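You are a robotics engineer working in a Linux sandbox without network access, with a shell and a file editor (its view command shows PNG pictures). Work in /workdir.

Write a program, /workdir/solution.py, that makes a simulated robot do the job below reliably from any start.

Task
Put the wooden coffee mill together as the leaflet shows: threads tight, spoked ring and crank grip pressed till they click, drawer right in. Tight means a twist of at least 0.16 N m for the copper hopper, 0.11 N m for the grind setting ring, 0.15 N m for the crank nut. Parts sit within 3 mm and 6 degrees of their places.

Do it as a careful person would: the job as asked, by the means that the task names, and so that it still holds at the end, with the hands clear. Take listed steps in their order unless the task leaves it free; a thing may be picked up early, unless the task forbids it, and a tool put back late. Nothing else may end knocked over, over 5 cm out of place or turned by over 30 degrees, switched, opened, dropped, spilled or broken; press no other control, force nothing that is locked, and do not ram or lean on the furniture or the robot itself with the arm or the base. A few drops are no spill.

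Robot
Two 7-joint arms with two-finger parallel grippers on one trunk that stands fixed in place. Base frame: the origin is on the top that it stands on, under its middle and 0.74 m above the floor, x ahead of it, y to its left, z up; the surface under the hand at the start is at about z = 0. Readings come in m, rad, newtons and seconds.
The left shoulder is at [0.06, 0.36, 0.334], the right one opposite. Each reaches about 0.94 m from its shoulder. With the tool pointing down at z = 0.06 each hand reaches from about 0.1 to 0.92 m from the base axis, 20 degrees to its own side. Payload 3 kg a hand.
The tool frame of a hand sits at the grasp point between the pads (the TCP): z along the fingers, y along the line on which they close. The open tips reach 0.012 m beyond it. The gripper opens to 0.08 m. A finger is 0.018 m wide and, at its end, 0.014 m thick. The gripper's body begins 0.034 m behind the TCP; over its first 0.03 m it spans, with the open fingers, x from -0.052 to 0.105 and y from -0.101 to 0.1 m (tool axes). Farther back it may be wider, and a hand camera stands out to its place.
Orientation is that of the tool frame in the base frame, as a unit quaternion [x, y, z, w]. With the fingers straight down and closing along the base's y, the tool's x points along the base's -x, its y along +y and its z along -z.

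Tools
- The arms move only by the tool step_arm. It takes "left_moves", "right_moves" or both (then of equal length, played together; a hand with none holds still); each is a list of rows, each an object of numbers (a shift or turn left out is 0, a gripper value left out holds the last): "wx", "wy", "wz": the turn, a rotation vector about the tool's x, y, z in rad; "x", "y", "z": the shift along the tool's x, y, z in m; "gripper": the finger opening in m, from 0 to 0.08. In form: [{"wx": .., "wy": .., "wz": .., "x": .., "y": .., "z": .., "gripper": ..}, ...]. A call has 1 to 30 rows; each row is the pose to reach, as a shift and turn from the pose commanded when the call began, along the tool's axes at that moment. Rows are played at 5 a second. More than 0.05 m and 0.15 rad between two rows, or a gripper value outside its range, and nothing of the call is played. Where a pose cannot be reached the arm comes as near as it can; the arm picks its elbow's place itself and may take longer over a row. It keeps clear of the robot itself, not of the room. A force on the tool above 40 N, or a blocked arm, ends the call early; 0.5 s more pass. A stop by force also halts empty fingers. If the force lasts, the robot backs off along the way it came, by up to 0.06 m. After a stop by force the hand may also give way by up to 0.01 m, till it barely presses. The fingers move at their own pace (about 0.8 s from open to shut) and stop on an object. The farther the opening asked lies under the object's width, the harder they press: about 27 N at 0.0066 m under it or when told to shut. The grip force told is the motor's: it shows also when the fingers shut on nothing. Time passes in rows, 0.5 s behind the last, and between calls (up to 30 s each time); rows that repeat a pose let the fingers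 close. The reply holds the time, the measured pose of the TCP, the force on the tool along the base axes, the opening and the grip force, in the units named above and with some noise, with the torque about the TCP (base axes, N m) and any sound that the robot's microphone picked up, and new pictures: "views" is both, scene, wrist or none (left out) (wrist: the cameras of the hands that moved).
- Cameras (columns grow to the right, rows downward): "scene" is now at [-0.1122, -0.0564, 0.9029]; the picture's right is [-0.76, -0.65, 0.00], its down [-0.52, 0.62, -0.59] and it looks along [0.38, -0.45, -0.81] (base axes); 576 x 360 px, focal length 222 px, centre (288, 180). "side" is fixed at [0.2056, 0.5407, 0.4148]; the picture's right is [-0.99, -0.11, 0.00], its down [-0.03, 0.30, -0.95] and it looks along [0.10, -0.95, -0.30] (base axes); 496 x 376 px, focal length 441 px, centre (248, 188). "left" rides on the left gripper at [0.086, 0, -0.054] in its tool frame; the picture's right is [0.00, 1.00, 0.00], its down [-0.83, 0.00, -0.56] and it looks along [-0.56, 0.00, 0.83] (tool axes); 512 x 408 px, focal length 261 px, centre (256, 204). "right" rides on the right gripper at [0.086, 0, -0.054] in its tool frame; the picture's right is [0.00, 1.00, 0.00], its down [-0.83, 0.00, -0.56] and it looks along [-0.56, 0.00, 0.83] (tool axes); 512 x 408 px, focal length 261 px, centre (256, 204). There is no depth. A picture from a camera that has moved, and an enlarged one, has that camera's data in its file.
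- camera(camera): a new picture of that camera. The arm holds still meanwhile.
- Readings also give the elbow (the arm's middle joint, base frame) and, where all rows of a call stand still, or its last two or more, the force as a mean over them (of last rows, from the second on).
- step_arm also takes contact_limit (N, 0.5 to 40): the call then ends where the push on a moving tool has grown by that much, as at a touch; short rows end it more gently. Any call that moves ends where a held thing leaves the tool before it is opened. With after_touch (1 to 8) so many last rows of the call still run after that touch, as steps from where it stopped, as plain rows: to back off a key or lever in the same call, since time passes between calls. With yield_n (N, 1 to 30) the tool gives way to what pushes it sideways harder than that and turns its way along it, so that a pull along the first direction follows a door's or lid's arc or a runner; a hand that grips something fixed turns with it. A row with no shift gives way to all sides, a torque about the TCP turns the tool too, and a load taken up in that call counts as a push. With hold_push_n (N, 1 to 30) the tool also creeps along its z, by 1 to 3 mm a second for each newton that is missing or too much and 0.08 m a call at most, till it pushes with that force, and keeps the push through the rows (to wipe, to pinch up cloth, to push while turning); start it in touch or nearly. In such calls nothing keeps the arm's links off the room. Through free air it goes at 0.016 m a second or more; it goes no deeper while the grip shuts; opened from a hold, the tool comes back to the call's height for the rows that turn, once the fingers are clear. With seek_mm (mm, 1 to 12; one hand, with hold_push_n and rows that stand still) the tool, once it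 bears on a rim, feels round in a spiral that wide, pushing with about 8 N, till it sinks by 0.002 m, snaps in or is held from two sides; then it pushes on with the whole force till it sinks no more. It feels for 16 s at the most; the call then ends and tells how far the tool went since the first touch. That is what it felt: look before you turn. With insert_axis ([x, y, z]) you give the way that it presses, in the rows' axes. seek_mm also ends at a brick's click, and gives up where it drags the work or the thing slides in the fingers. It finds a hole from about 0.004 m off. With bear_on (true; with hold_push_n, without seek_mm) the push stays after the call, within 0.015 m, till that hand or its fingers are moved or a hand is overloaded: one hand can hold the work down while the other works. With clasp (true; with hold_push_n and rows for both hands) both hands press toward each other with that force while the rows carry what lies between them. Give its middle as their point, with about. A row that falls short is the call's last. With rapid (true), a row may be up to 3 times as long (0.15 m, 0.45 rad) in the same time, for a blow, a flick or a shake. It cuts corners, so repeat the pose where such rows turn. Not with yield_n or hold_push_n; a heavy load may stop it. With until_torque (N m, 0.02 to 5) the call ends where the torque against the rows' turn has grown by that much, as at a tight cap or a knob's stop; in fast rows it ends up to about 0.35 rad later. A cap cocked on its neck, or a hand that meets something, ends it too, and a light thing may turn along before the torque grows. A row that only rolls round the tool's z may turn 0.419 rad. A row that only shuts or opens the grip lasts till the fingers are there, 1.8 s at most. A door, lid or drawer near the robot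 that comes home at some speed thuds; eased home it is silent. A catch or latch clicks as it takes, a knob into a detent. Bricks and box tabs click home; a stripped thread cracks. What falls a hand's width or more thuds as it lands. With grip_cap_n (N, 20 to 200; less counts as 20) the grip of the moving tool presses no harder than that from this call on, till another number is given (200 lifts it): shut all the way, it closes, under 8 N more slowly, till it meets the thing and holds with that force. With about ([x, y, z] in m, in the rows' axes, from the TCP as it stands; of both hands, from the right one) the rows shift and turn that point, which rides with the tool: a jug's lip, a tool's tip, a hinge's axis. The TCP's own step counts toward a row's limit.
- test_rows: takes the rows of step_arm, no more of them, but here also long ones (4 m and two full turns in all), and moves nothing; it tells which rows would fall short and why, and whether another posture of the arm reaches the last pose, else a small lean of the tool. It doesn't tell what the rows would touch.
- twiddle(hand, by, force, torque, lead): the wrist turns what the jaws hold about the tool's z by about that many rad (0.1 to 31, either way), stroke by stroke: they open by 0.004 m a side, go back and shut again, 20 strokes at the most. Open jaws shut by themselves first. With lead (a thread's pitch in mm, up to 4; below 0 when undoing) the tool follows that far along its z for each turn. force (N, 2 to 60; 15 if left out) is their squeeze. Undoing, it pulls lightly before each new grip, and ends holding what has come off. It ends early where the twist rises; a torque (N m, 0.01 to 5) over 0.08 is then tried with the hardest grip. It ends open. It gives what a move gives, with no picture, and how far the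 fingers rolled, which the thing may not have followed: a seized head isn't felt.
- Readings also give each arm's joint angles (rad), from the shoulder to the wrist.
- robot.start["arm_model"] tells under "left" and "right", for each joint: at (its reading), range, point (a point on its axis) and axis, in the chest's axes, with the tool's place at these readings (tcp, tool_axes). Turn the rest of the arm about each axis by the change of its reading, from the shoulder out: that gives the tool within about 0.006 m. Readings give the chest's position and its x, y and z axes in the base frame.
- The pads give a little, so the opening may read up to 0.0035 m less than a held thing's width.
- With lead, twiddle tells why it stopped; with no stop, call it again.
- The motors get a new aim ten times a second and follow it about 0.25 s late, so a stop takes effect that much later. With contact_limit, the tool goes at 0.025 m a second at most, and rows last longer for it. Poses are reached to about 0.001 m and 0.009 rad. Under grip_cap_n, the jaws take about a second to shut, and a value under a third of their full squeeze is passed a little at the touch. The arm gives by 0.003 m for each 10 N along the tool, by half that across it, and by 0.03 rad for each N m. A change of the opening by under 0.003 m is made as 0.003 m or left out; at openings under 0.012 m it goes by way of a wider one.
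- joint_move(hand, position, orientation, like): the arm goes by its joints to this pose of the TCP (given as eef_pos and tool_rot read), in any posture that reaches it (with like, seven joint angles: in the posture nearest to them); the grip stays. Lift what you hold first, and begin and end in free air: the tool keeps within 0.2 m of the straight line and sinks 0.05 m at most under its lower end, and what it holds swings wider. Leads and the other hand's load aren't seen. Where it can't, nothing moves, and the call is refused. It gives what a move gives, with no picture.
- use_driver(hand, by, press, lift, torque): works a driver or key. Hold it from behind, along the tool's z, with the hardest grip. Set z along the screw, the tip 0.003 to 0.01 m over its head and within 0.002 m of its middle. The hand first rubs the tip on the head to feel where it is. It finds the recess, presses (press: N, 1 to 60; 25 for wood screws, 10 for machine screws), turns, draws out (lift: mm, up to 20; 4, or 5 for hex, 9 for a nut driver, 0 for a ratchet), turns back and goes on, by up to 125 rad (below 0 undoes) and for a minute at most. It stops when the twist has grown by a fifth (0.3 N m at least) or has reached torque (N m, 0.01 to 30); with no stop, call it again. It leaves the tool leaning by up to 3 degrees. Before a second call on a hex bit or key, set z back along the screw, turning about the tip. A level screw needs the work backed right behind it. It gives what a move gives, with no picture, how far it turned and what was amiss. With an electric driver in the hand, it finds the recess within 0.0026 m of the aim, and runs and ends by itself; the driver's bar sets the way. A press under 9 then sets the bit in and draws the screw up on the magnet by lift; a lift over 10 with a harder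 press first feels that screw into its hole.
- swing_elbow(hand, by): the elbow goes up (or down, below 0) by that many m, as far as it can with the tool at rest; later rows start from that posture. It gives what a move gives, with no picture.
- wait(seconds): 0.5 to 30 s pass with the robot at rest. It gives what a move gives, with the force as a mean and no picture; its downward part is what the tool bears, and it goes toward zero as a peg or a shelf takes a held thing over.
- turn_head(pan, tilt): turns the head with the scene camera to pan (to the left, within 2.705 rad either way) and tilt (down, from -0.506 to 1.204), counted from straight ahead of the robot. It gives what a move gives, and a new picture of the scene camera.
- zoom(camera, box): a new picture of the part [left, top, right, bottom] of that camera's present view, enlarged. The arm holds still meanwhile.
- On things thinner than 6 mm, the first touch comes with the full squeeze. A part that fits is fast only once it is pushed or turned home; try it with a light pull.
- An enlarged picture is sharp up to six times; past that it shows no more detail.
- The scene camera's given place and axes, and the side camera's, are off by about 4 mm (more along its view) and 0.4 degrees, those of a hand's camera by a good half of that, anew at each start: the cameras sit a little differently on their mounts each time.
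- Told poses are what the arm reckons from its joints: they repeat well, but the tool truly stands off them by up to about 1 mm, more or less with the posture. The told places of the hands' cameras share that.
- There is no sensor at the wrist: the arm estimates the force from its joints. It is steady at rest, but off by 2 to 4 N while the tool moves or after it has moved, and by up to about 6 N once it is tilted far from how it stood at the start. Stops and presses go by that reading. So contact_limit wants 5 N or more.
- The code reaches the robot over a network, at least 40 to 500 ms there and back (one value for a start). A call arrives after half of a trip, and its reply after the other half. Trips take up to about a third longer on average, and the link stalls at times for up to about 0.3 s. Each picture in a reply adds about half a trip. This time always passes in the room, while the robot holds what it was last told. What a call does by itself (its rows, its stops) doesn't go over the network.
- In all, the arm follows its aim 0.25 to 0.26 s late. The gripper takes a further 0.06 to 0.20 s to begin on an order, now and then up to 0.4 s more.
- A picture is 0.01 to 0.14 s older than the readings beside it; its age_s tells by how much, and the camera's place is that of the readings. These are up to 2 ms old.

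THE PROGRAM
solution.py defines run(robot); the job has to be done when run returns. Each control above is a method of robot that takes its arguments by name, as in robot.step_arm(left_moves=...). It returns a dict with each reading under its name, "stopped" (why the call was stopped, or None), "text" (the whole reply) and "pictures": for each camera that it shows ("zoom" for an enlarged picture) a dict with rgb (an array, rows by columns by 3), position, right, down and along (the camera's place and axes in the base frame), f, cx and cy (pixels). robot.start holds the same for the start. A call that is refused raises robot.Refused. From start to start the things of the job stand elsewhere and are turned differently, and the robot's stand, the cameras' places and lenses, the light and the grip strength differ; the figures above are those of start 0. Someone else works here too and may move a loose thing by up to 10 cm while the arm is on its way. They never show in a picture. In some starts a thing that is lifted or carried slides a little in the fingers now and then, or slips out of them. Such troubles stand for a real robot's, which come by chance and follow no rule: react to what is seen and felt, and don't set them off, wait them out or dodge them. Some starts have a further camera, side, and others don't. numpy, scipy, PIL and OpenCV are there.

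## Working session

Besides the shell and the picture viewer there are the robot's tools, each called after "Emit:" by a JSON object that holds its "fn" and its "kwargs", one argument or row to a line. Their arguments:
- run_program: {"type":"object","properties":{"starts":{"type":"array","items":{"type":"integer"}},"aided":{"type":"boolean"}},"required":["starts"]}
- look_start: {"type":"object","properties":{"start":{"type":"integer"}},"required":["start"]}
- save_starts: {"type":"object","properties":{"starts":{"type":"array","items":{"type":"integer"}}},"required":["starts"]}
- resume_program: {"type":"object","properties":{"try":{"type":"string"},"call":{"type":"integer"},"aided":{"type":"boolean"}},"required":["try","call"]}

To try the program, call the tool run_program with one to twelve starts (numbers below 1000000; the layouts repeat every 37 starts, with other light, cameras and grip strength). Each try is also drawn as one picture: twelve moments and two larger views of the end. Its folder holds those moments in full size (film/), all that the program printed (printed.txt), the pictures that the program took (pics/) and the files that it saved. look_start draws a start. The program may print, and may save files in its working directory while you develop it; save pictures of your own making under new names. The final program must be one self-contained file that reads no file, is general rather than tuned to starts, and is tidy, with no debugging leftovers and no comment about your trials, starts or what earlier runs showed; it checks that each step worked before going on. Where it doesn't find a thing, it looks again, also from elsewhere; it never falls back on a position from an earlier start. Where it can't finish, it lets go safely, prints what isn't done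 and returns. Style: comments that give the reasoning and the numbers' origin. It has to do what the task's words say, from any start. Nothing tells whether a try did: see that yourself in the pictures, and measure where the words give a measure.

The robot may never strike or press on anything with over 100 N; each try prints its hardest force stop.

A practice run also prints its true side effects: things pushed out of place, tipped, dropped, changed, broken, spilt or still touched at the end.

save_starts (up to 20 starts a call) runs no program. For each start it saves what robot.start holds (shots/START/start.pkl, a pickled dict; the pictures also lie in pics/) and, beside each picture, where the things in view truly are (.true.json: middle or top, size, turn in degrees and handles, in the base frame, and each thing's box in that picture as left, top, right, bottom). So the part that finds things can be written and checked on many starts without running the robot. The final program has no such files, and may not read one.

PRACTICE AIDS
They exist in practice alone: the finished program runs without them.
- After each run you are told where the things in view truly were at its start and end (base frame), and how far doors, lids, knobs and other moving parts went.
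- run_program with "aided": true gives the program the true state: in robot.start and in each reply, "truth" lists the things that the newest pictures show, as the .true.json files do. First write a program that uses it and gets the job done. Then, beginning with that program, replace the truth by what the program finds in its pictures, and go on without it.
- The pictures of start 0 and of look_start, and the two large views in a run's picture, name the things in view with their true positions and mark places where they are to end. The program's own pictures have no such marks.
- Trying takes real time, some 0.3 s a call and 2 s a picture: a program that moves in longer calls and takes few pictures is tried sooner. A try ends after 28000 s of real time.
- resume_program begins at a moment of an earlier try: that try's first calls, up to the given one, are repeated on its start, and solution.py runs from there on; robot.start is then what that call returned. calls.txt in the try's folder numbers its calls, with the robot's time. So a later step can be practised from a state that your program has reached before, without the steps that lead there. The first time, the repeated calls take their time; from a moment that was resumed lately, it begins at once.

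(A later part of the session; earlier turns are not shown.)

```bash
cd /workdir; cat dev/src/40_vision.py dev/src/50_cell.py
```

```text
# --------------------------------------------------------------------------------------
# Seeing. There is no depth, so a part is placed by laying its shape's edges on the edges
# in the picture.
# --------------------------------------------------------------------------------------
class Picture:
    def __init__(self, shot, camera, fingers=(), tool=None):
        self.rgb = shot["rgb"]
        self.focal, self.centre = shot["f"], np.array([shot["cx"], shot["cy"]])
        self.camera = camera        # pose: x right, y down, z along the view
        self.fingers = list(fingers)
        self.screens = list(fingers)    # (solid, pose) pairs known to stand in the view
        self.tool = tool
        self.size = np.array(self.rgb.shape[1::-1])
        # In logarithms an edge is as strong in shade as in light; the 30 tames dark grain.
        self.tone = np.log(self.rgb.astype(np.float32) + 30)
        self.blurs, self.slopes = {}, {}

    @property
    def eye(self):
        return self.camera[:3, 3]

    def project(self, points):
        local = (points - self.eye) @ self.camera[:3, :3]
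        return self.centre + self.focal * local[..., :2] / np.maximum(local[..., 2:], 1e-3)

    def motion(self, points, shifts):
        """How the points' pixels move when the points move by small shifts."""
        return (self.project(points + shifts * 1e-5) - self.project(points)) * 1e5

    def shows(self, pixels, border=2):
        return ((pixels > border) & (pixels < self.size - border)).all(-1)

    def pixel_size(self, point):
        return (point - self.eye) @ self.camera[:3, 2] / self.focal

    def blurred(self, sigma):
        sigma = max(0.75, round(sigma * 2) / 2)
        if sigma not in self.blurs:
            self.blurs[sigma] = cv2.GaussianBlur(self.tone, (0, 0), sigma)
        return self.blurs[sigma]

    def slope(self, sigma):
        """Per pixel, the edge strength (0 to 1) times the cosine and sine of twice its direction."""
        sigma = max(0.75, round(sigma * 2) / 2)
        if sigma not in self.slopes:
            gx, gy = (cv2.Sobel(self.blurred(sigma), -1, k, 1 - k) * (sigma + 0.7) / 8 for k in (1, 0))
            pair = np.stack([(gx * gx - gy * gy).sum(2), 2 * (gx * gy).sum(2)], -1)
            power = norm(pair)[..., None]
            self.slopes[sigma] = pair / (power + FAINT_EDGE ** 2)
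        return self.slopes[sigma]

    def outline(self, model, frame, screens=()):
        """The visible edge points of a part (in its own frame) and their normals in the picture."""
        found = []
        for solid in model.solids:
            points, directions, outward = solid.edges(carry(inverse(frame @ solid.frame), self.eye))
            rot = solid.frame[:3, :3].T
            found.append((carry(solid.frame, points), directions @ rot, outward @ rot))
        own, directions, outward = (np.vstack(arrays) for arrays in zip(*found))
        points = carry(frame, own)
        keep = self.shows(self.project(points)) & (points[:, 2] > -0.002)
        solids = [(solid, frame) for solid in model.solids] + list(screens) + self.screens
        keep[keep] = ~hidden(self.eye, carry(frame, own + 0.0003 * outward)[keep], solids)
        heading = unit(self.motion(points[keep], unit(directions[keep]) @ frame[:3, :3].T))
        return own[keep], heading[:, ::-1] * (1, -1)

    def nearest_edges(self, pixels, normals, reach):
        """Along each normal: how far off the best edge lies (px), and its strength (0 to 1)."""
        sigma = reach / 5
        steps = np.linspace(-reach, reach, 21)
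        where = (pixels[:, None] + steps[:, None] * normals[:, None] - 0.5).astype(np.float32)
        strip = cv2.remap(self.blurred(sigma), where[..., 0], where[..., 1], cv2.INTER_CUBIC,
                          borderMode=cv2.BORDER_REPLICATE)
        slope = norm(np.gradient(strip, steps, axis=1)) * (max(sigma, 0.75) + 0.7)
        left, middle, right = slope[:, :-2], slope[:, 1:-1], slope[:, 2:]
        appeal = np.where((middle >= left) & (middle > right), np.sqrt(middle), 0)
        best = (appeal * np.exp(-1.5 * (steps[1:-1] / reach) ** 2)).argmax(1)
        rows = np.arange(len(best))
        left, middle, right, appeal = (a[rows, best] for a in (left, middle, right, appeal))
        vertex = np.clip((right - left) / (2 * (2 * middle - left - right) + 1e-9), -1, 1)
        strength = (appeal > 0) * middle ** 2 / (middle ** 2 + FAINT_EDGE ** 2)
        return steps[best + 1] + vertex * (steps[1] - steps[0]), strength

    def agreement(self, pixels, normals, sigma):
        """How well edges of the right direction run through these pixels (0 to 1 each)."""
        index = np.clip(pixels, 0, self.size - 1).astype(int)
        pair = self.slope(sigma)[index[..., 1], index[..., 0]]
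        return np.maximum(pair[..., 0] * (normals[..., 0] ** 2 - normals[..., 1] ** 2)
                          + pair[..., 1] * 2 * normals[..., 0] * normals[..., 1], 0)


FAINT_EDGE = 0.05       # an edge of this slope counts half: well above wood grain and noise
SIZE_ERROR = 0.12 * MM  # how well the models' radii are known


def nudged(frame, axes, change):
    """The frame after a small shift and turn (six numbers) along and about the given axes."""
    rot = axes[:3, :3]
    return shifted(swung(frame, axes[:3, 3], rot @ change[3:]), rot @ change[:3])


def adjust(sightings, place, spread, reaches, guess=0.0):
    """Finds the numbers that lay the outlines best on the pictures' edges.

    sightings: (picture, model) pairs. place(numbers): the pose for each of them. spread: how
    far from zero each number is expected (0: it is fixed). reaches: how far an edge is
    looked for in each round. Gives the numbers and the share of the outlines that found an edge."""
    spread = np.asarray(spread, float)
    free, numbers = np.flatnonzero(spread), np.zeros(len(spread)) + guess
    for reach in reaches:
        outlines = [picture.outline(model, frame)
                    for (picture, model), frame in zip(sightings, place(numbers))]
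        used = [k for k, (own, _) in enumerate(outlines) if len(own)]
        if not used:
            return numbers, 0.0
        for _ in range(3):
            frames = place(numbers)
            moved = [place(numbers + 1e-5 * np.eye(len(spread))[k]) for k in free]
            rows, gaps, weights, close = [], [], [], []
            for k in used:
                picture, (own, normals) = sightings[k][0], outlines[k]
                pixels = picture.project(carry(frames[k], own))
                grain = picture.pixel_size(carry(frames[k], own.mean(0)))
                span = max(reach / grain, 2.5)
                gap, strength = picture.nearest_edges(pixels, normals, span)
                rows.append(np.array([((picture.project(carry(other[k], own)) - pixels) * normals).sum(1)
                                      for other in moved]).T * 1e5)
                gaps.append(gap)
                # Neighbouring points share their errors, so one counts as good to a quarter
                # of a millimetre or one pixel only.
                weights.append(strength / (1 + (gap / (0.4 * span)) ** 2) ** 2
                               / max(0.25 * MM / grain, 1) ** 2)
                close.append(strength * (abs(gap) < max(0.35 * MM / grain, 1.2)))
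            rows, gaps, weights = np.vstack(rows), np.concatenate(gaps), np.concatenate(weights)
            normal = rows.T @ (rows * weights[:, None]) + np.diag(spread[free] ** -2)
            numbers[free] += np.linalg.solve(normal, rows.T @ (weights * gaps)
                                             - numbers[free] / spread[free] ** 2)
    return numbers, float(np.concatenate(close).mean())


def best_shift(picture, model, frame, axes, reach, step):
    """Tries shifts on a grid along the given axes; gives the best pose and its score."""
    ticks = np.arange(-int(reach / step), int(reach / step) + 1) * step
    shifts = np.array(list(itertools.product(ticks, repeat=len(axes)))) @ axes
    own, normals = picture.outline(model, frame)
    if len(own) < 8:
        return frame, 0.0
    every = slice(None, None, 1 + len(own) // 250)
    points = carry(frame, own[every])
    pixels = picture.project(points + shifts[:, None])
    sigma = 0.45 * step / picture.pixel_size(points.mean(0))
    scores = (picture.agreement(pixels, normals[every], sigma) * picture.shows(pixels)).mean(1)
    return shifted(frame, shifts[scores.argmax()]), scores.max()


def fit(picture, model, frame, axes, spread, reach=2 * MM, start=None):
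    """Moves a part along and about the axes till it fits the picture.

    frame is where it is expected and spread how sure that is; start is a better first guess.
    Gives the pose, and the share of its outline that lies on edges."""
    # A model a tenth of a millimetre too large looks like a part nearer to the camera. A
    # seventh number, a shift along the line of sight, takes that up and is then dropped.
    sight = carry(frame, model.middle) - picture.eye
    spread = np.r_[spread, 2 * SIZE_ERROR / model.size]
    guess = np.zeros(7)
    if start is not None:
        change = inverse(axes) @ start @ inverse(frame) @ axes
        guess[:6] = np.r_[change[:3, 3], rotvec_of(change[:3, :3])]
    numbers, share = adjust([(picture, model)], lambda n: [shifted(nudged(frame, axes, n[:6]), n[6] * sight)],
                            spread, reach * np.array([1, 0.5, 0.25]), guess)
    return nudged(frame, axes, numbers[:6]), share


# --------------------------------------------------------------------------------------
# The cell: the robot, its hand cameras, and what is known of the room.
# --------------------------------------------------------------------------------------
# What a finger hides, with y counted from its pad's face: the pad and the knuckle.
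FINGER_SCREENS = [Brick((-9, 9), (-0.3, 15), (-6.2, 11.2)), Brick((-11, 11), (7, 28), (-40, -6))]
# Four sharp edges of the black pad on the open finger at +y and at -y, measured in enlarged pictures.
PAD_EDGES = np.array([[(8.4, 49.25, -3), (8.4, 49.25, 8.5)], [(8.4, 43, 9.86), (8.4, 48, 9.86)],
                      [(6, 47.85, -5.6), (-7, 47.85, -5.6)], [(-8.3, 42, -5.6), (-8.3, 47, -5.6)]])
PADS = [Model("pad", [Wire(PAD_EDGES * (1, side, 1))], round_=False) for side in (1, -1)]
# A hand camera is off by a good half of 4 mm and 0.4 degrees.
CAMERA_SPREAD = [2.5 * MM] * 3 + [0.25 * DEG] * 3
ARM_ERROR = 0.5 * MM        # the tool stands off its told place by up to 1 mm
GOOD_FIT = 0.55             # share of an outline that has to lie on edges; right fits give 0.7 up


def told_camera(shot):
    u, _, v = np.linalg.svd(np.c_[shot["right"], shot["down"], shot["along"]])
    return pose(shot["position"], u @ v)


class Cell:
    def __init__(self, robot):
        self.robot, self.reply = robot, robot.start
        self.arms = self.left, self.right = Arm(self, "left"), Arm(self, "right")
        self.things = {model: Thing(model) for model in (
            MILL, HOLDER, DRAWER, BURR, SHAFT, HOPPER, SPOKED, BUSH, SETTING, SPACER, CRANK, NUT, GRIP)}
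        self.mill = self.things[MILL]
        self.fitted = {self.mill: np.eye(4)}      # what is on the mill, with its pose there
        self.lens = {arm: robot.start["pictures"][arm.side] for arm in self.arms}
        self.mount = {arm: inverse(arm.tool) @ told_camera(self.lens[arm]) for arm in self.arms}
        self.mount_error = {}
        self.fixtures = []

    def call(self, name, **arguments):
        reply = getattr(self.robot, name)(**arguments)
        if "left_eef_pos" in reply:
            self.reply = reply
        return reply

    def standing(self, without=()):
        """The things whose place is known and which are in no hand."""
        return [thing for thing in self.things.values() if thing.frame is not None
                and thing not in without and all(thing is not arm.load for arm in self.arms)]

    def loose(self):
        """The parts that may be put elsewhere; the shaft stands only in its holder."""
        return [thing for thing in self.standing(self.fitted)
                if thing.model is not HOLDER and (thing.model is not SHAFT or thing.lies)]

    def blocks(self):
        return Blocks([box_block(np.eye(4), (-1, 2), (-2, 2), (-1, 0))] + self.fixtures
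                      + [block for thing in self.standing() for block in thing.blocks])

    def gaps(self, balls, things):
        """Room between balls (x, y, z, radius) and each of these things, and the fixtures (None)."""
        owned = [(None, block) for block in self.fixtures] + [(t, block) for t in things for block in t.blocks]
        apart = (Blocks([block for _, block in owned]).distances(balls[:, :3]) - balls[:, 3:]).min(0)
        gaps = {}
        for (owner, _), gap in zip(owned, apart):
            gaps[owner] = min(gap, gaps.get(owner, np.inf))
        return gaps

    def set_mill(self, frame):
        for thing, on_mill in self.fitted.items():
            thing.frame = frame @ on_mill

    def assembly(self):
        return joined("mill", [(thing.model, on_mill) for thing, on_mill in self.fitted.items()])

    # ---- hand cameras ----
    def look(self, arm, point, size):
        """An enlarged picture from a hand camera that spans size round a point."""
        error = self.mount_error.get(arm, np.eye(4))
        whole = Picture(self.lens[arm], arm.tool @ self.mount[arm] @ error)
        half = whole.size / 2 * np.clip(size / whole.pixel_size(point) / whole.size[1], 1 / 6, 1)
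        middle = np.clip(whole.project(point), half, whole.size - half)
        box = np.r_[middle - half, middle + half].round().astype(int).tolist()
        shot = self.call("zoom", camera=arm.side, box=box)["pictures"]["zoom"]
        tool = told_camera(shot) @ inverse(self.mount[arm])
        fingers = [(solid, tool @ upright(0, 0, 0, side) @ pose((0, arm.width / 2, 0)))
                   for solid in FINGER_SCREENS for side in (0, np.pi)]
        return Picture(shot, told_camera(shot) @ error, fingers, tool)

    def screen(self, picture, subjects, arm):
        """Lets the other things hide what lies behind them in a picture."""
        others = [(thing.model, thing.frame) for thing in self.standing(subjects)]
        if arm.load is not None and arm.load not in subjects:
            others.append((arm.load.model, picture.tool @ arm.in_hand))
        picture.screens = picture.fingers + [
            (solid, frame) for model, frame in others for solid in model.solids
            if picture.shows(picture.project(carry(frame, model.skin))).any()]

    def calibrate(self, arm):
        """Finds how the camera truly sits on the hand.

        The open fingers fix its place. Its tilt comes from three looks at the mill; only the
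        last joint turns between them, so the arm's own error stays the same."""
        arm.fingers(OPEN)
        sightings, seen, mill = [], [], self.mill.frame
        for pad in PADS:
            picture = self.look(arm, carry(arm.tool, pad.middle), 0.042)
            picture.screens = []
            sightings.append((picture, pad))
            seen.append(best_shift(picture, pad, picture.tool, picture.camera[:3, :2].T, 9 * MM, 0.5 * MM)[0])
        top, blocks = carry(mill, (0, 0, MILL.height)), self.blocks()
        for lean in (0, -0.35, 0.35, -0.6, 0.6):
            # The camera's axis meets the tool's 73 mm beyond the fingers; a little farther is safer.
            heading = np.arctan2(*(top - arm.shoulder)[1::-1])
            joints = arm.postures(pose(top, hand_rot(heading, lean)) @ pose((0, 0, -0.095)))
            rolled = np.repeat(joints[np.argsort(arm.strain(joints))][:40:4, None], 9, 1)
            rolled[..., 6] = np.linspace(-2, 2, 9) * (1 if arm.joints[6] < 0 else -1)
            clear = [way for way in rolled if arm.travel_gaps(way, blocks).min() > TRAVEL_GAP]
            for joints in clear[0][::4] if clear else []:
                arm.travel(joints)
                picture = self.look(arm, top, 0.18)
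                self.screen(picture, [self.mill], arm)
                frame, share = self.search(picture, MILL, mill, 0.015, 6 * DEG)
                if share > GOOD_FIT:
                    sightings.append((picture, MILL))
                    seen.append(frame)
            if clear:
                break

        def place(numbers):
            back = inverse(nudged(np.eye(4), np.eye(4), numbers[:6]))
            return [picture.camera @ back @ inverse(picture.camera)
                    @ (nudged(mill, mill, numbers[6:]) if model is MILL else picture.tool)
                    for picture, model in sightings]

        def misses(scaled):
            pixels = [picture.project(carry(frame, model.skin[::9])) - picture.project(carry(found, model.skin[::9]))
                      for (picture, model), frame, found in zip(sightings, place(scaled * spread), seen)]
            return np.r_[np.vstack(pixels).ravel() / 3, scaled]

        # The first guess comes from the single fits, the last from all edges together.
        spread = np.r_[CAMERA_SPREAD, 0.02, 0.02, ARM_ERROR, 0, 0, 0.2]
        numbers, share = adjust(sightings, place, spread, (1.5 * MM, 0.8 * MM, 0.4 * MM),
                                least_squares(misses, np.zeros(12)).x * spread)
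        if share < GOOD_FIT:
            raise Trouble(f"the {arm.side} camera does not show the fingers and the mill as it should")
        self.mount_error[arm] = self.mount_error.get(arm, np.eye(4)) @ nudged(np.eye(4), np.eye(4), numbers[:6])
        self.set_mill(nudged(mill, mill, numbers[6:]))

    def search(self, picture, model, frame, reach, yaw_reach):
        """Finds a part that stands up to reach off on the table, and is turned by up to yaw_reach."""
        middle = carry(frame, model.middle)
        step = np.clip(reach / 12, 0.8 * MM, 2.5 * MM)
        turns = int(yaw_reach * model.size / 2 / (1.5 * step))
        tries = [best_shift(picture, model, swung(frame, middle, yaw * UP), np.eye(3)[:2], reach, step)
                 for yaw in np.arange(-turns, turns + 1) * yaw_reach / max(turns, 1)]
        frame = max(tries, key=lambda found: found[1])[0]
        return fit(picture, model, frame, pose(carry(frame, model.middle)),
                   [3 * MM, 3 * MM, ARM_ERROR, 0, 0, min(yaw_reach, 0.1)], max(1.5 * step, 1.5 * MM))
```

```bash
cd /workdir; cat dev/src/55_planning.py dev/src/60_handling.py
```

```text
# --------------------------------------------------------------------------------------
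# Planning: which arm takes a part, by which hold, and what has to be moved first.
# Costs are on the scale of Arm.strain, where an easy posture costs about 1.
# --------------------------------------------------------------------------------------
PAD = np.array([(x, 0, z) for x in np.linspace(-8.4, 8.4, 7) for z in np.linspace(-5.6, 12, 11)]) * MM
YAWS = np.arange(0, 360, 20) * DEG
HAND_GAP = 2.5 * MM         # least room between the hand and a thing beside it
LOAD_GAP = 6 * MM           # the same for a load, of which only points on the skin are checked
LIFT = 0.08                 # from this height above its grasp the camera has a part in the middle
CLEARING_COST = 2.5         # for each part that has to be put aside first
STAGING_COST = 2.5          # for setting the part itself down and taking it anew


class Hold:
    """One way to grasp a part: the tool's pose in the part's frame, and the width there."""

    def __init__(self, tool, width, cost):
        self.tool, self.width, self.cost = tool, width, cost
        self.opening = min(width + 14 * MM, OPEN)


def holds(width, band, pitches, at=(0, 0), yaws=(0,), cost=0.0):
    """Holds whose pads reach down to the foot of a band of heights (mm) and bear on it at a place.

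    The pitches (degrees) come in the order of preference."""
    found = []
    for yaw, (rank, pitch) in itertools.product(yaws, enumerate(pitches)):
        rot = hand_rot(yaw * DEG, pitch * DEG)
        pad = PAD @ rot.T
        height = band[0] * MM - pad[:, 2].min()
        bearing = pad[pad[:, 2] + height <= band[1] * MM].mean(0)
        place = np.r_[np.array(at) * MM - bearing[:2], height]
        found.append(Hold(pose(place, rot), width * MM, cost + 0.3 * rank))
    return found


def way_down(tool, rise):
    return [shifted(tool, rise * UP), tool]


def spins(model):
    """The turns about its own axis that leave a part as good to hold or to place as before."""
    return YAWS if model.round else np.arange(4) * np.pi / 2 if model is SHAFT else [0.0]


def cheapest(options):
    return min(filter(None, options), key=lambda option: option.cost, default=None)


class Planner:
    def __init__(self, cell):
        self.cell = cell

    def best_way(self, arm, ways, opening, thing=None, in_hand=None, may_clear=False):
        """The cheapest of several ways (lists of tool poses), or None.

        thing is what the hand is after, and in_hand its pose if it is carried. With may_clear,
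        loose parts in the way only add to the cost and are named."""
        cell = self.cell
        others = cell.standing([thing])
        movable = cell.loose() if may_clear else []
        rated = []
        for way in ways:
            tools = along(way, 0.015, 0.2)
            balls = swept(tools, arm.hand_balls(opening, loaded=False))
            if (balls[:, 2] < balls[:, 3]).any():
                continue
            gaps = cell.gaps(balls, others)
            if in_hand is not None:
                skin = np.c_[thing.model.skin, np.full(len(thing.model.skin), LOAD_GAP - HAND_GAP)]
                load = swept(np.array(tools) @ in_hand, skin)
                for other, gap in cell.gaps(load, [t for t in others if t not in cell.fitted]).items():
                    gaps[other] = min(gap, gaps[other])
                balls = np.vstack([balls, load])
            in_way = [other for other in gaps if gaps[other] < HAND_GAP]
            if all(other in movable for other in in_way):
                tightest = min(gap for other, gap in gaps.items() if other not in in_way)
                rated.append(SimpleNamespace(cost=CLEARING_COST * len(in_way) + 100 * max(0.012 - tightest, 0),
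                                             arm=arm, tools=way, in_way=in_way, room=balls))
        best, blocks = None, cell.blocks()
        for option in sorted(rated, key=lambda option: option.cost):
            if best and best.cost < option.cost + 1.4:
                break
            posture = arm.best_posture(option.tools, blocks)
            if posture:
                option.cost, option.posture = option.cost + posture[0], posture[1]
                best = cheapest([best, option])
        return best

    def best_grasp(self, arm, thing, frame, hold, may_clear):
        turns = spins(thing.model)
        if tilt_of(frame) > 0.5:
            # A lying part is taken with both pads at one height.
            closing = hold.tool[:3, 1]
            level = np.arctan2(frame[2, 1], frame[2, 0]) - np.arctan2(closing[1], closing[0]) + np.pi / 2
            turns = [level, level + np.pi]
        tools = [frame @ upright(0, 0, 0, spin) @ hold.tool for spin in turns]
        grasp = self.best_way(arm, [way_down(tool, LIFT) for tool in tools if tool[2, 2] < -0.5],
                              hold.opening, thing, may_clear=may_clear)
        if grasp:
            grasp.hold, grasp.in_hand = hold, inverse(grasp.tools[-1]) @ frame
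            grasp.cost += hold.cost
        return grasp

    def plan(self, thing, options, work, may_clear=True):
        """Chooses the arm and hold with which a part is taken and its work is done.

        work(grasp) gives the ways that do the work with the tool at that pose on the part.
        Gives the best grasp that suits the work (or None) and the best use for each arm and hold."""
        best, uses = None, []
        for hold, arm in itertools.product(sorted(options, key=lambda h: h.cost), self.cell.arms[::-1]):
            if best and best.cost < hold.cost + 2.6:
                break
            use = self.best_way(arm, work(hold.tool), hold.opening, thing, inverse(hold.tool), may_clear)
            if use:
                use.hold = hold
                uses.append(use)
                grasp = self.best_grasp(arm, thing, thing.frame, hold, may_clear)
                if grasp:
                    grasp.cost, grasp.use = grasp.cost + use.cost, use
                    best = cheapest([best, grasp])
        return best, sorted(uses, key=lambda use: use.cost + use.hold.cost)

    def spots(self, thing, keep_clear):
        """Places on the job's side of the tape where a part can stand, the best first."""
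        cell, model = self.cell, thing.model
        grid = np.array([(x, y, 0.01) for x in np.arange(0.12, 0.58, 0.015)
                         for y in np.arange(cell.wall + 0.08, cell.tape, 0.015)])
        reach = norm((model.skin - model.middle)[:, :2]).max()
        beside = Blocks(cell.fixtures + [block for other in cell.standing([thing]) for block in other.blocks])
        room = beside.distance(grid) - reach
        for balls in keep_clear:
            low = balls[balls[:, 2] - balls[:, 3] < model.height + 0.01]
            if len(low):
                room = np.minimum(room, cKDTree(low[:, :2]).query(grid[:, :2])[0] - reach - low[:, 3].mean())
        # An arm works best some 0.42 m from its shoulder; 45 mm round a part let the fingers in.
        awkward = np.min([abs(norm((grid - arm.shoulder)[:, :2]) - 0.42) for arm in cell.arms], 0)
        merit = np.minimum(room, 0.045) - 0.15 * awkward - 0.03 * norm(grid - cell.mill.middle)
        chosen = []
        for k in np.argsort(-merit):
            if room[k] > 0.012 and all(norm(grid[k] - other) > 0.04 for other in chosen):
                chosen.append(grid[k])
        return [upright(*place[:2]) @ pose(-model.middle * (1, 1, 0)) for place in chosen]

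    def plan_move(self, thing, options, keep_clear, suits=lambda frame: True, may_clear=True):
        """A grasp and a use that set a part down upright at a free spot that suits."""
        grasps = [self.best_grasp(arm, thing, thing.frame, hold, may_clear)
                  for hold in options for arm in self.cell.arms]
        grasps = sorted(filter(None, grasps), key=lambda grasp: grasp.cost)
        grasps = [grasp for grasp in grasps if len(grasp.in_way) == len(grasps[0].in_way)][:5]
        for spot in self.spots(thing, keep_clear) if grasps else []:
            middle = carry(spot, thing.model.middle)
            frames = [swung(spot, middle, yaw * UP) for yaw in YAWS[::2]]
            if thing.model.round:
                frames = frames if suits(spot) else []
            else:
                frames = [frame for frame in frames if suits(frame)]
            for grasp in grasps if frames else []:
                grasp.work = lambda tool: [way_down(frame @ tool, LIFT) for frame in frames]
                grasp.use = self.best_way(grasp.arm, grasp.work(inverse(grasp.in_hand)), grasp.hold.opening,
                                          thing, grasp.in_hand)
                if grasp.use and grasp.use.cost < 4:
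                    return grasp
        return None


# --------------------------------------------------------------------------------------
# Taking parts and setting them down.
# --------------------------------------------------------------------------------------
TOUCH = 7.0                 # N; the force reading is off by up to 4 N on the move
LEANS = (0, 20, -20, 35, -35, 45, -45)      # at 45 degrees a lying part can be stood up

# The band of each hold is what stays free once the part is on the mill. Over the shaft,
# whose tip would meet the palm, the planner finds that only the leaning holds will do.
HOLDS = {
    MILL: holds(51.2, (71.5, 80), (0,), yaws=range(0, 360, 30)),
    DRAWER: [hold for side in (1, -1) for hold in
             holds(74, (12, 34), side * np.array([15, 30, 0]), (0, -20), (-90 * side,))
             + holds(3.7, (17, 34), side * np.array([15, 30, 0]), (35.15, -18), (-90 * side,), 1.5)
             + holds(3.7, (17, 34), side * np.array([15, 30, 0]), (-35.15, -18), (-90 * side,), 1.5)
             + holds(74, (12, 34), side * np.array([-15, -30]), (0, 10), (-90 * side,), 2.0)
             + holds(3.7, (17, 34), (0, 20, -20), (0, 54.65), (90 + 90 * side,), 2.0)],
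    BURR: holds(42, (11, 19), LEANS),
    SHAFT: holds(8, (84, 103), LEANS),
    HOPPER: holds(59.2, (32, 54), (40, 35, 45, 0, 20, -20, -45)),
    SPOKED: holds(23.2, (12.5, 20), (35, 45, 0, 20, -20, -45)),
    BUSH: holds(20, (17, 23), LEANS),
    SETTING: holds(39.8, (9, 20), LEANS),
    SPACER: holds(20, (1.5, 9), LEANS),
    CRANK: holds(18, (1.5, 10), (0, 20, -20), yaws=(0, 180)),
    NUT: holds(24.4, (4.5, 14), LEANS),
    GRIP: [Hold(pose((0, 0, 0.0235), hand_rot(0, pitch * DEG)) @ pose((0, 0, -0.003)), 0.0288, 0.3 * rank)
           for rank, pitch in enumerate((0, -50, -45, -55, 45, 20, -20))],
}


class Hands(Planner):
    # ---- moving ----
    def go(self, way):
        """Brings an arm to the beginning of a way, with the other arm parked."""
        way.arm.other.park()
        way.arm.travel(way.posture)

    def feel(self, arm, goal, slow=0.0, limit=TOUCH):
        """Goes straight to a pose, ending at a touch; gives how far it stayed short.

        A stop comes a quarter of a second late, so the last stretch is done in short rows.
        The force reading can stop the hand in free air, so a stop counts only if the next
        try gets no farther."""
        short = np.inf
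        for _ in range(5):
            far, start, tools = norm((goal - arm.command)[:3, 3]), arm.command, []
            if far > slow + 2 * MM and short == np.inf:
                start = pose(goal[:3, 3] + (start - goal)[:3, 3] * slow / far, goal[:3, :3])
                tools = between(arm.command, start, 0.01, 0.05)
            tools += between(start, goal, 1.5 * MM, 0.05)
            stopped = any(arm.play(tools[k:k + MAX_ROWS], contact_limit=limit)["stopped"]
                          for k in range(0, len(tools), MAX_ROWS))
            before, short = short, norm((goal - arm.tool)[:3, 3])
            if not stopped or before - short < 0.7 * MM:
                break
        return short

    # ---- looking ----
    def locate(self, thing, arm, reach=0.015):
        """Places a part anew from where the hand is; tells whether it is there."""
        cell = self.cell
        picture = cell.look(arm, thing.middle, thing.model.size + 2 * reach)
        cell.screen(picture, [thing], arm)
        turns = 0 if thing.model.round and not thing.lies else 12 * DEG
        frame, share = cell.search(picture, thing.model, thing.frame, reach, turns)
        if share > GOOD_FIT:
            thing.frame = frame
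        return share > GOOD_FIT

    def see_load(self, arm):
        """Looks how the part truly sits in the fingers."""
        cell, model = self.cell, arm.load.model
        picture = cell.look(arm, carry(arm.tool @ arm.in_hand, model.middle), model.size + 0.012)
        frame = picture.tool @ arm.in_hand
        start, _ = best_shift(picture, model, frame, UP[None], 4 * MM, 0.5 * MM)
        frame, share = fit(picture, model, frame, picture.tool,
                           [0.6 * MM, 0.3 * MM, 0.8 * MM, 0.5 * DEG, 2 * DEG, 0.5 * DEG], 1.2 * MM, start)
        if share < GOOD_FIT:
            raise Trouble(f"the {arm.load} does not sit in the fingers as it was taken")
        arm.in_hand = inverse(picture.tool) @ frame

    def see_mill(self, arm):
        cell, model = self.cell, self.cell.assembly()
        frame = upright(*cell.mill.frame[:2, 3], 0, yaw_of(cell.mill.frame))
        picture = cell.look(arm, carry(frame, model.middle), 0.19)
        cell.screen(picture, cell.fitted, arm)
        frame, share = cell.search(picture, model, frame, 0.02, 6 * DEG)
        if share < GOOD_FIT:
            raise Trouble("the mill is not where it was")
        cell.set_mill(frame)
        return picture

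    # ---- taking and leaving ----
    def take(self, thing, grasp):
        arm, hold = grasp.arm, grasp.hold
        self.go(grasp)
        arm.fingers(hold.opening)
        if not self.locate(thing, arm):
            raise Trouble(f"the {thing} is not where it was")
        tool = thing.frame @ inverse(grasp.in_hand)
        arm.line(shifted(tool, 0.045 * UP))
        if self.feel(arm, tool) > 2 * MM:
            raise Trouble(f"the hand met something on its way to the {thing}")
        arm.fingers(0)
        if not -4 * MM < arm.width - hold.width < 2 * MM:
            raise Trouble(f"the fingers did not close on the {thing}")
        arm.load, arm.in_hand, arm.hold = thing, inverse(arm.tool) @ thing.frame, hold
        # The fingers push the part to their middle.
        arm.in_hand[1, 3] = grasp.in_hand[1, 3]

    def bring(self, arm, work):
        """Lifts the load and carries it to the beginning of the best way that does the work."""
        arm.rise(LIFT, 0.015)
        self.check_grip(arm)
        way = self.best_way(arm, work(inverse(arm.in_hand)), arm.hold.opening, arm.load, arm.in_hand)
        if way is None:
            raise Trouble(f"no way to bring the {arm.load}")
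        self.go(way)
        self.check_grip(arm)
        return way

    def check_grip(self, arm):
        if arm.width < min(arm.hold.width - 4 * MM, arm.hold.width / 2):
            thing, arm.load = arm.load, None
            raise Trouble(f"the {thing} slipped out of the fingers")

    def let_go(self, arm):
        arm.load.frame = arm.tool @ arm.in_hand
        arm.fingers(arm.hold.opening)
        arm.load = None

    def set_down(self, way):
        """Lowers the load along a way till it stands on the table, and leaves it there."""
        arm, thing = way.arm, way.arm.load
        spot = way.tools[-1] @ arm.in_hand
        arm.line(shifted(way.tools[-1], 0.025 * UP))
        self.feel(arm, shifted(way.tools[-1], -1 * MM * UP), 0.008)
        self.let_go(arm)
        thing.frame = spot
        arm.rise(LIFT)
        if not self.locate(thing, arm):
            raise Trouble(f"the {thing} does not stand where it was put")

    def move(self, thing, keep_clear, suits=lambda frame: True, depth=2):
        """Puts a part elsewhere on the table; tells whether there was a way."""
        grasp = self.plan_move(thing, HOLDS[thing.model], keep_clear, suits, depth > 0)
        if grasp and grasp.in_way:
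            return (self.move(grasp.in_way[0], keep_clear + [grasp.room, grasp.use.room], depth=depth - 1)
                    and self.move(thing, keep_clear, suits, depth))
        if grasp:
            self.take(thing, grasp)
            self.set_down(self.bring(grasp.arm, grasp.work))
        return grasp is not None

    def fetch(self, thing, options, work):
        """Takes a part and brings it to the beginning of its work; gives the way that follows."""
        for _ in range(10):
            grasp, uses = self.plan(thing, options, work)
            if not uses:
                break
            # Where no good hold for the work is to be had as the part stands, it is set down anew.
            if grasp is None or grasp.use.cost > uses[0].cost + STAGING_COST:
                def suits(frame):
                    trials = (self.best_grasp(use.arm, thing, frame, use.hold, False) for use in uses[:2])
                    return any(trial and trial.cost - trial.hold.cost < 3.5 for trial in trials)

                if thing in self.cell.loose() and self.move(thing, [uses[0].room], suits):
                    continue
            if grasp is None:
                break
            in_way = grasp.in_way + grasp.use.in_way
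            if not in_way:
                self.take(thing, grasp)
                return self.bring(grasp.arm, work)
            if not self.move(in_way[0], [grasp.room, grasp.use.room]):
                break
        raise Trouble(f"no hand can take the {thing} to its place")
```

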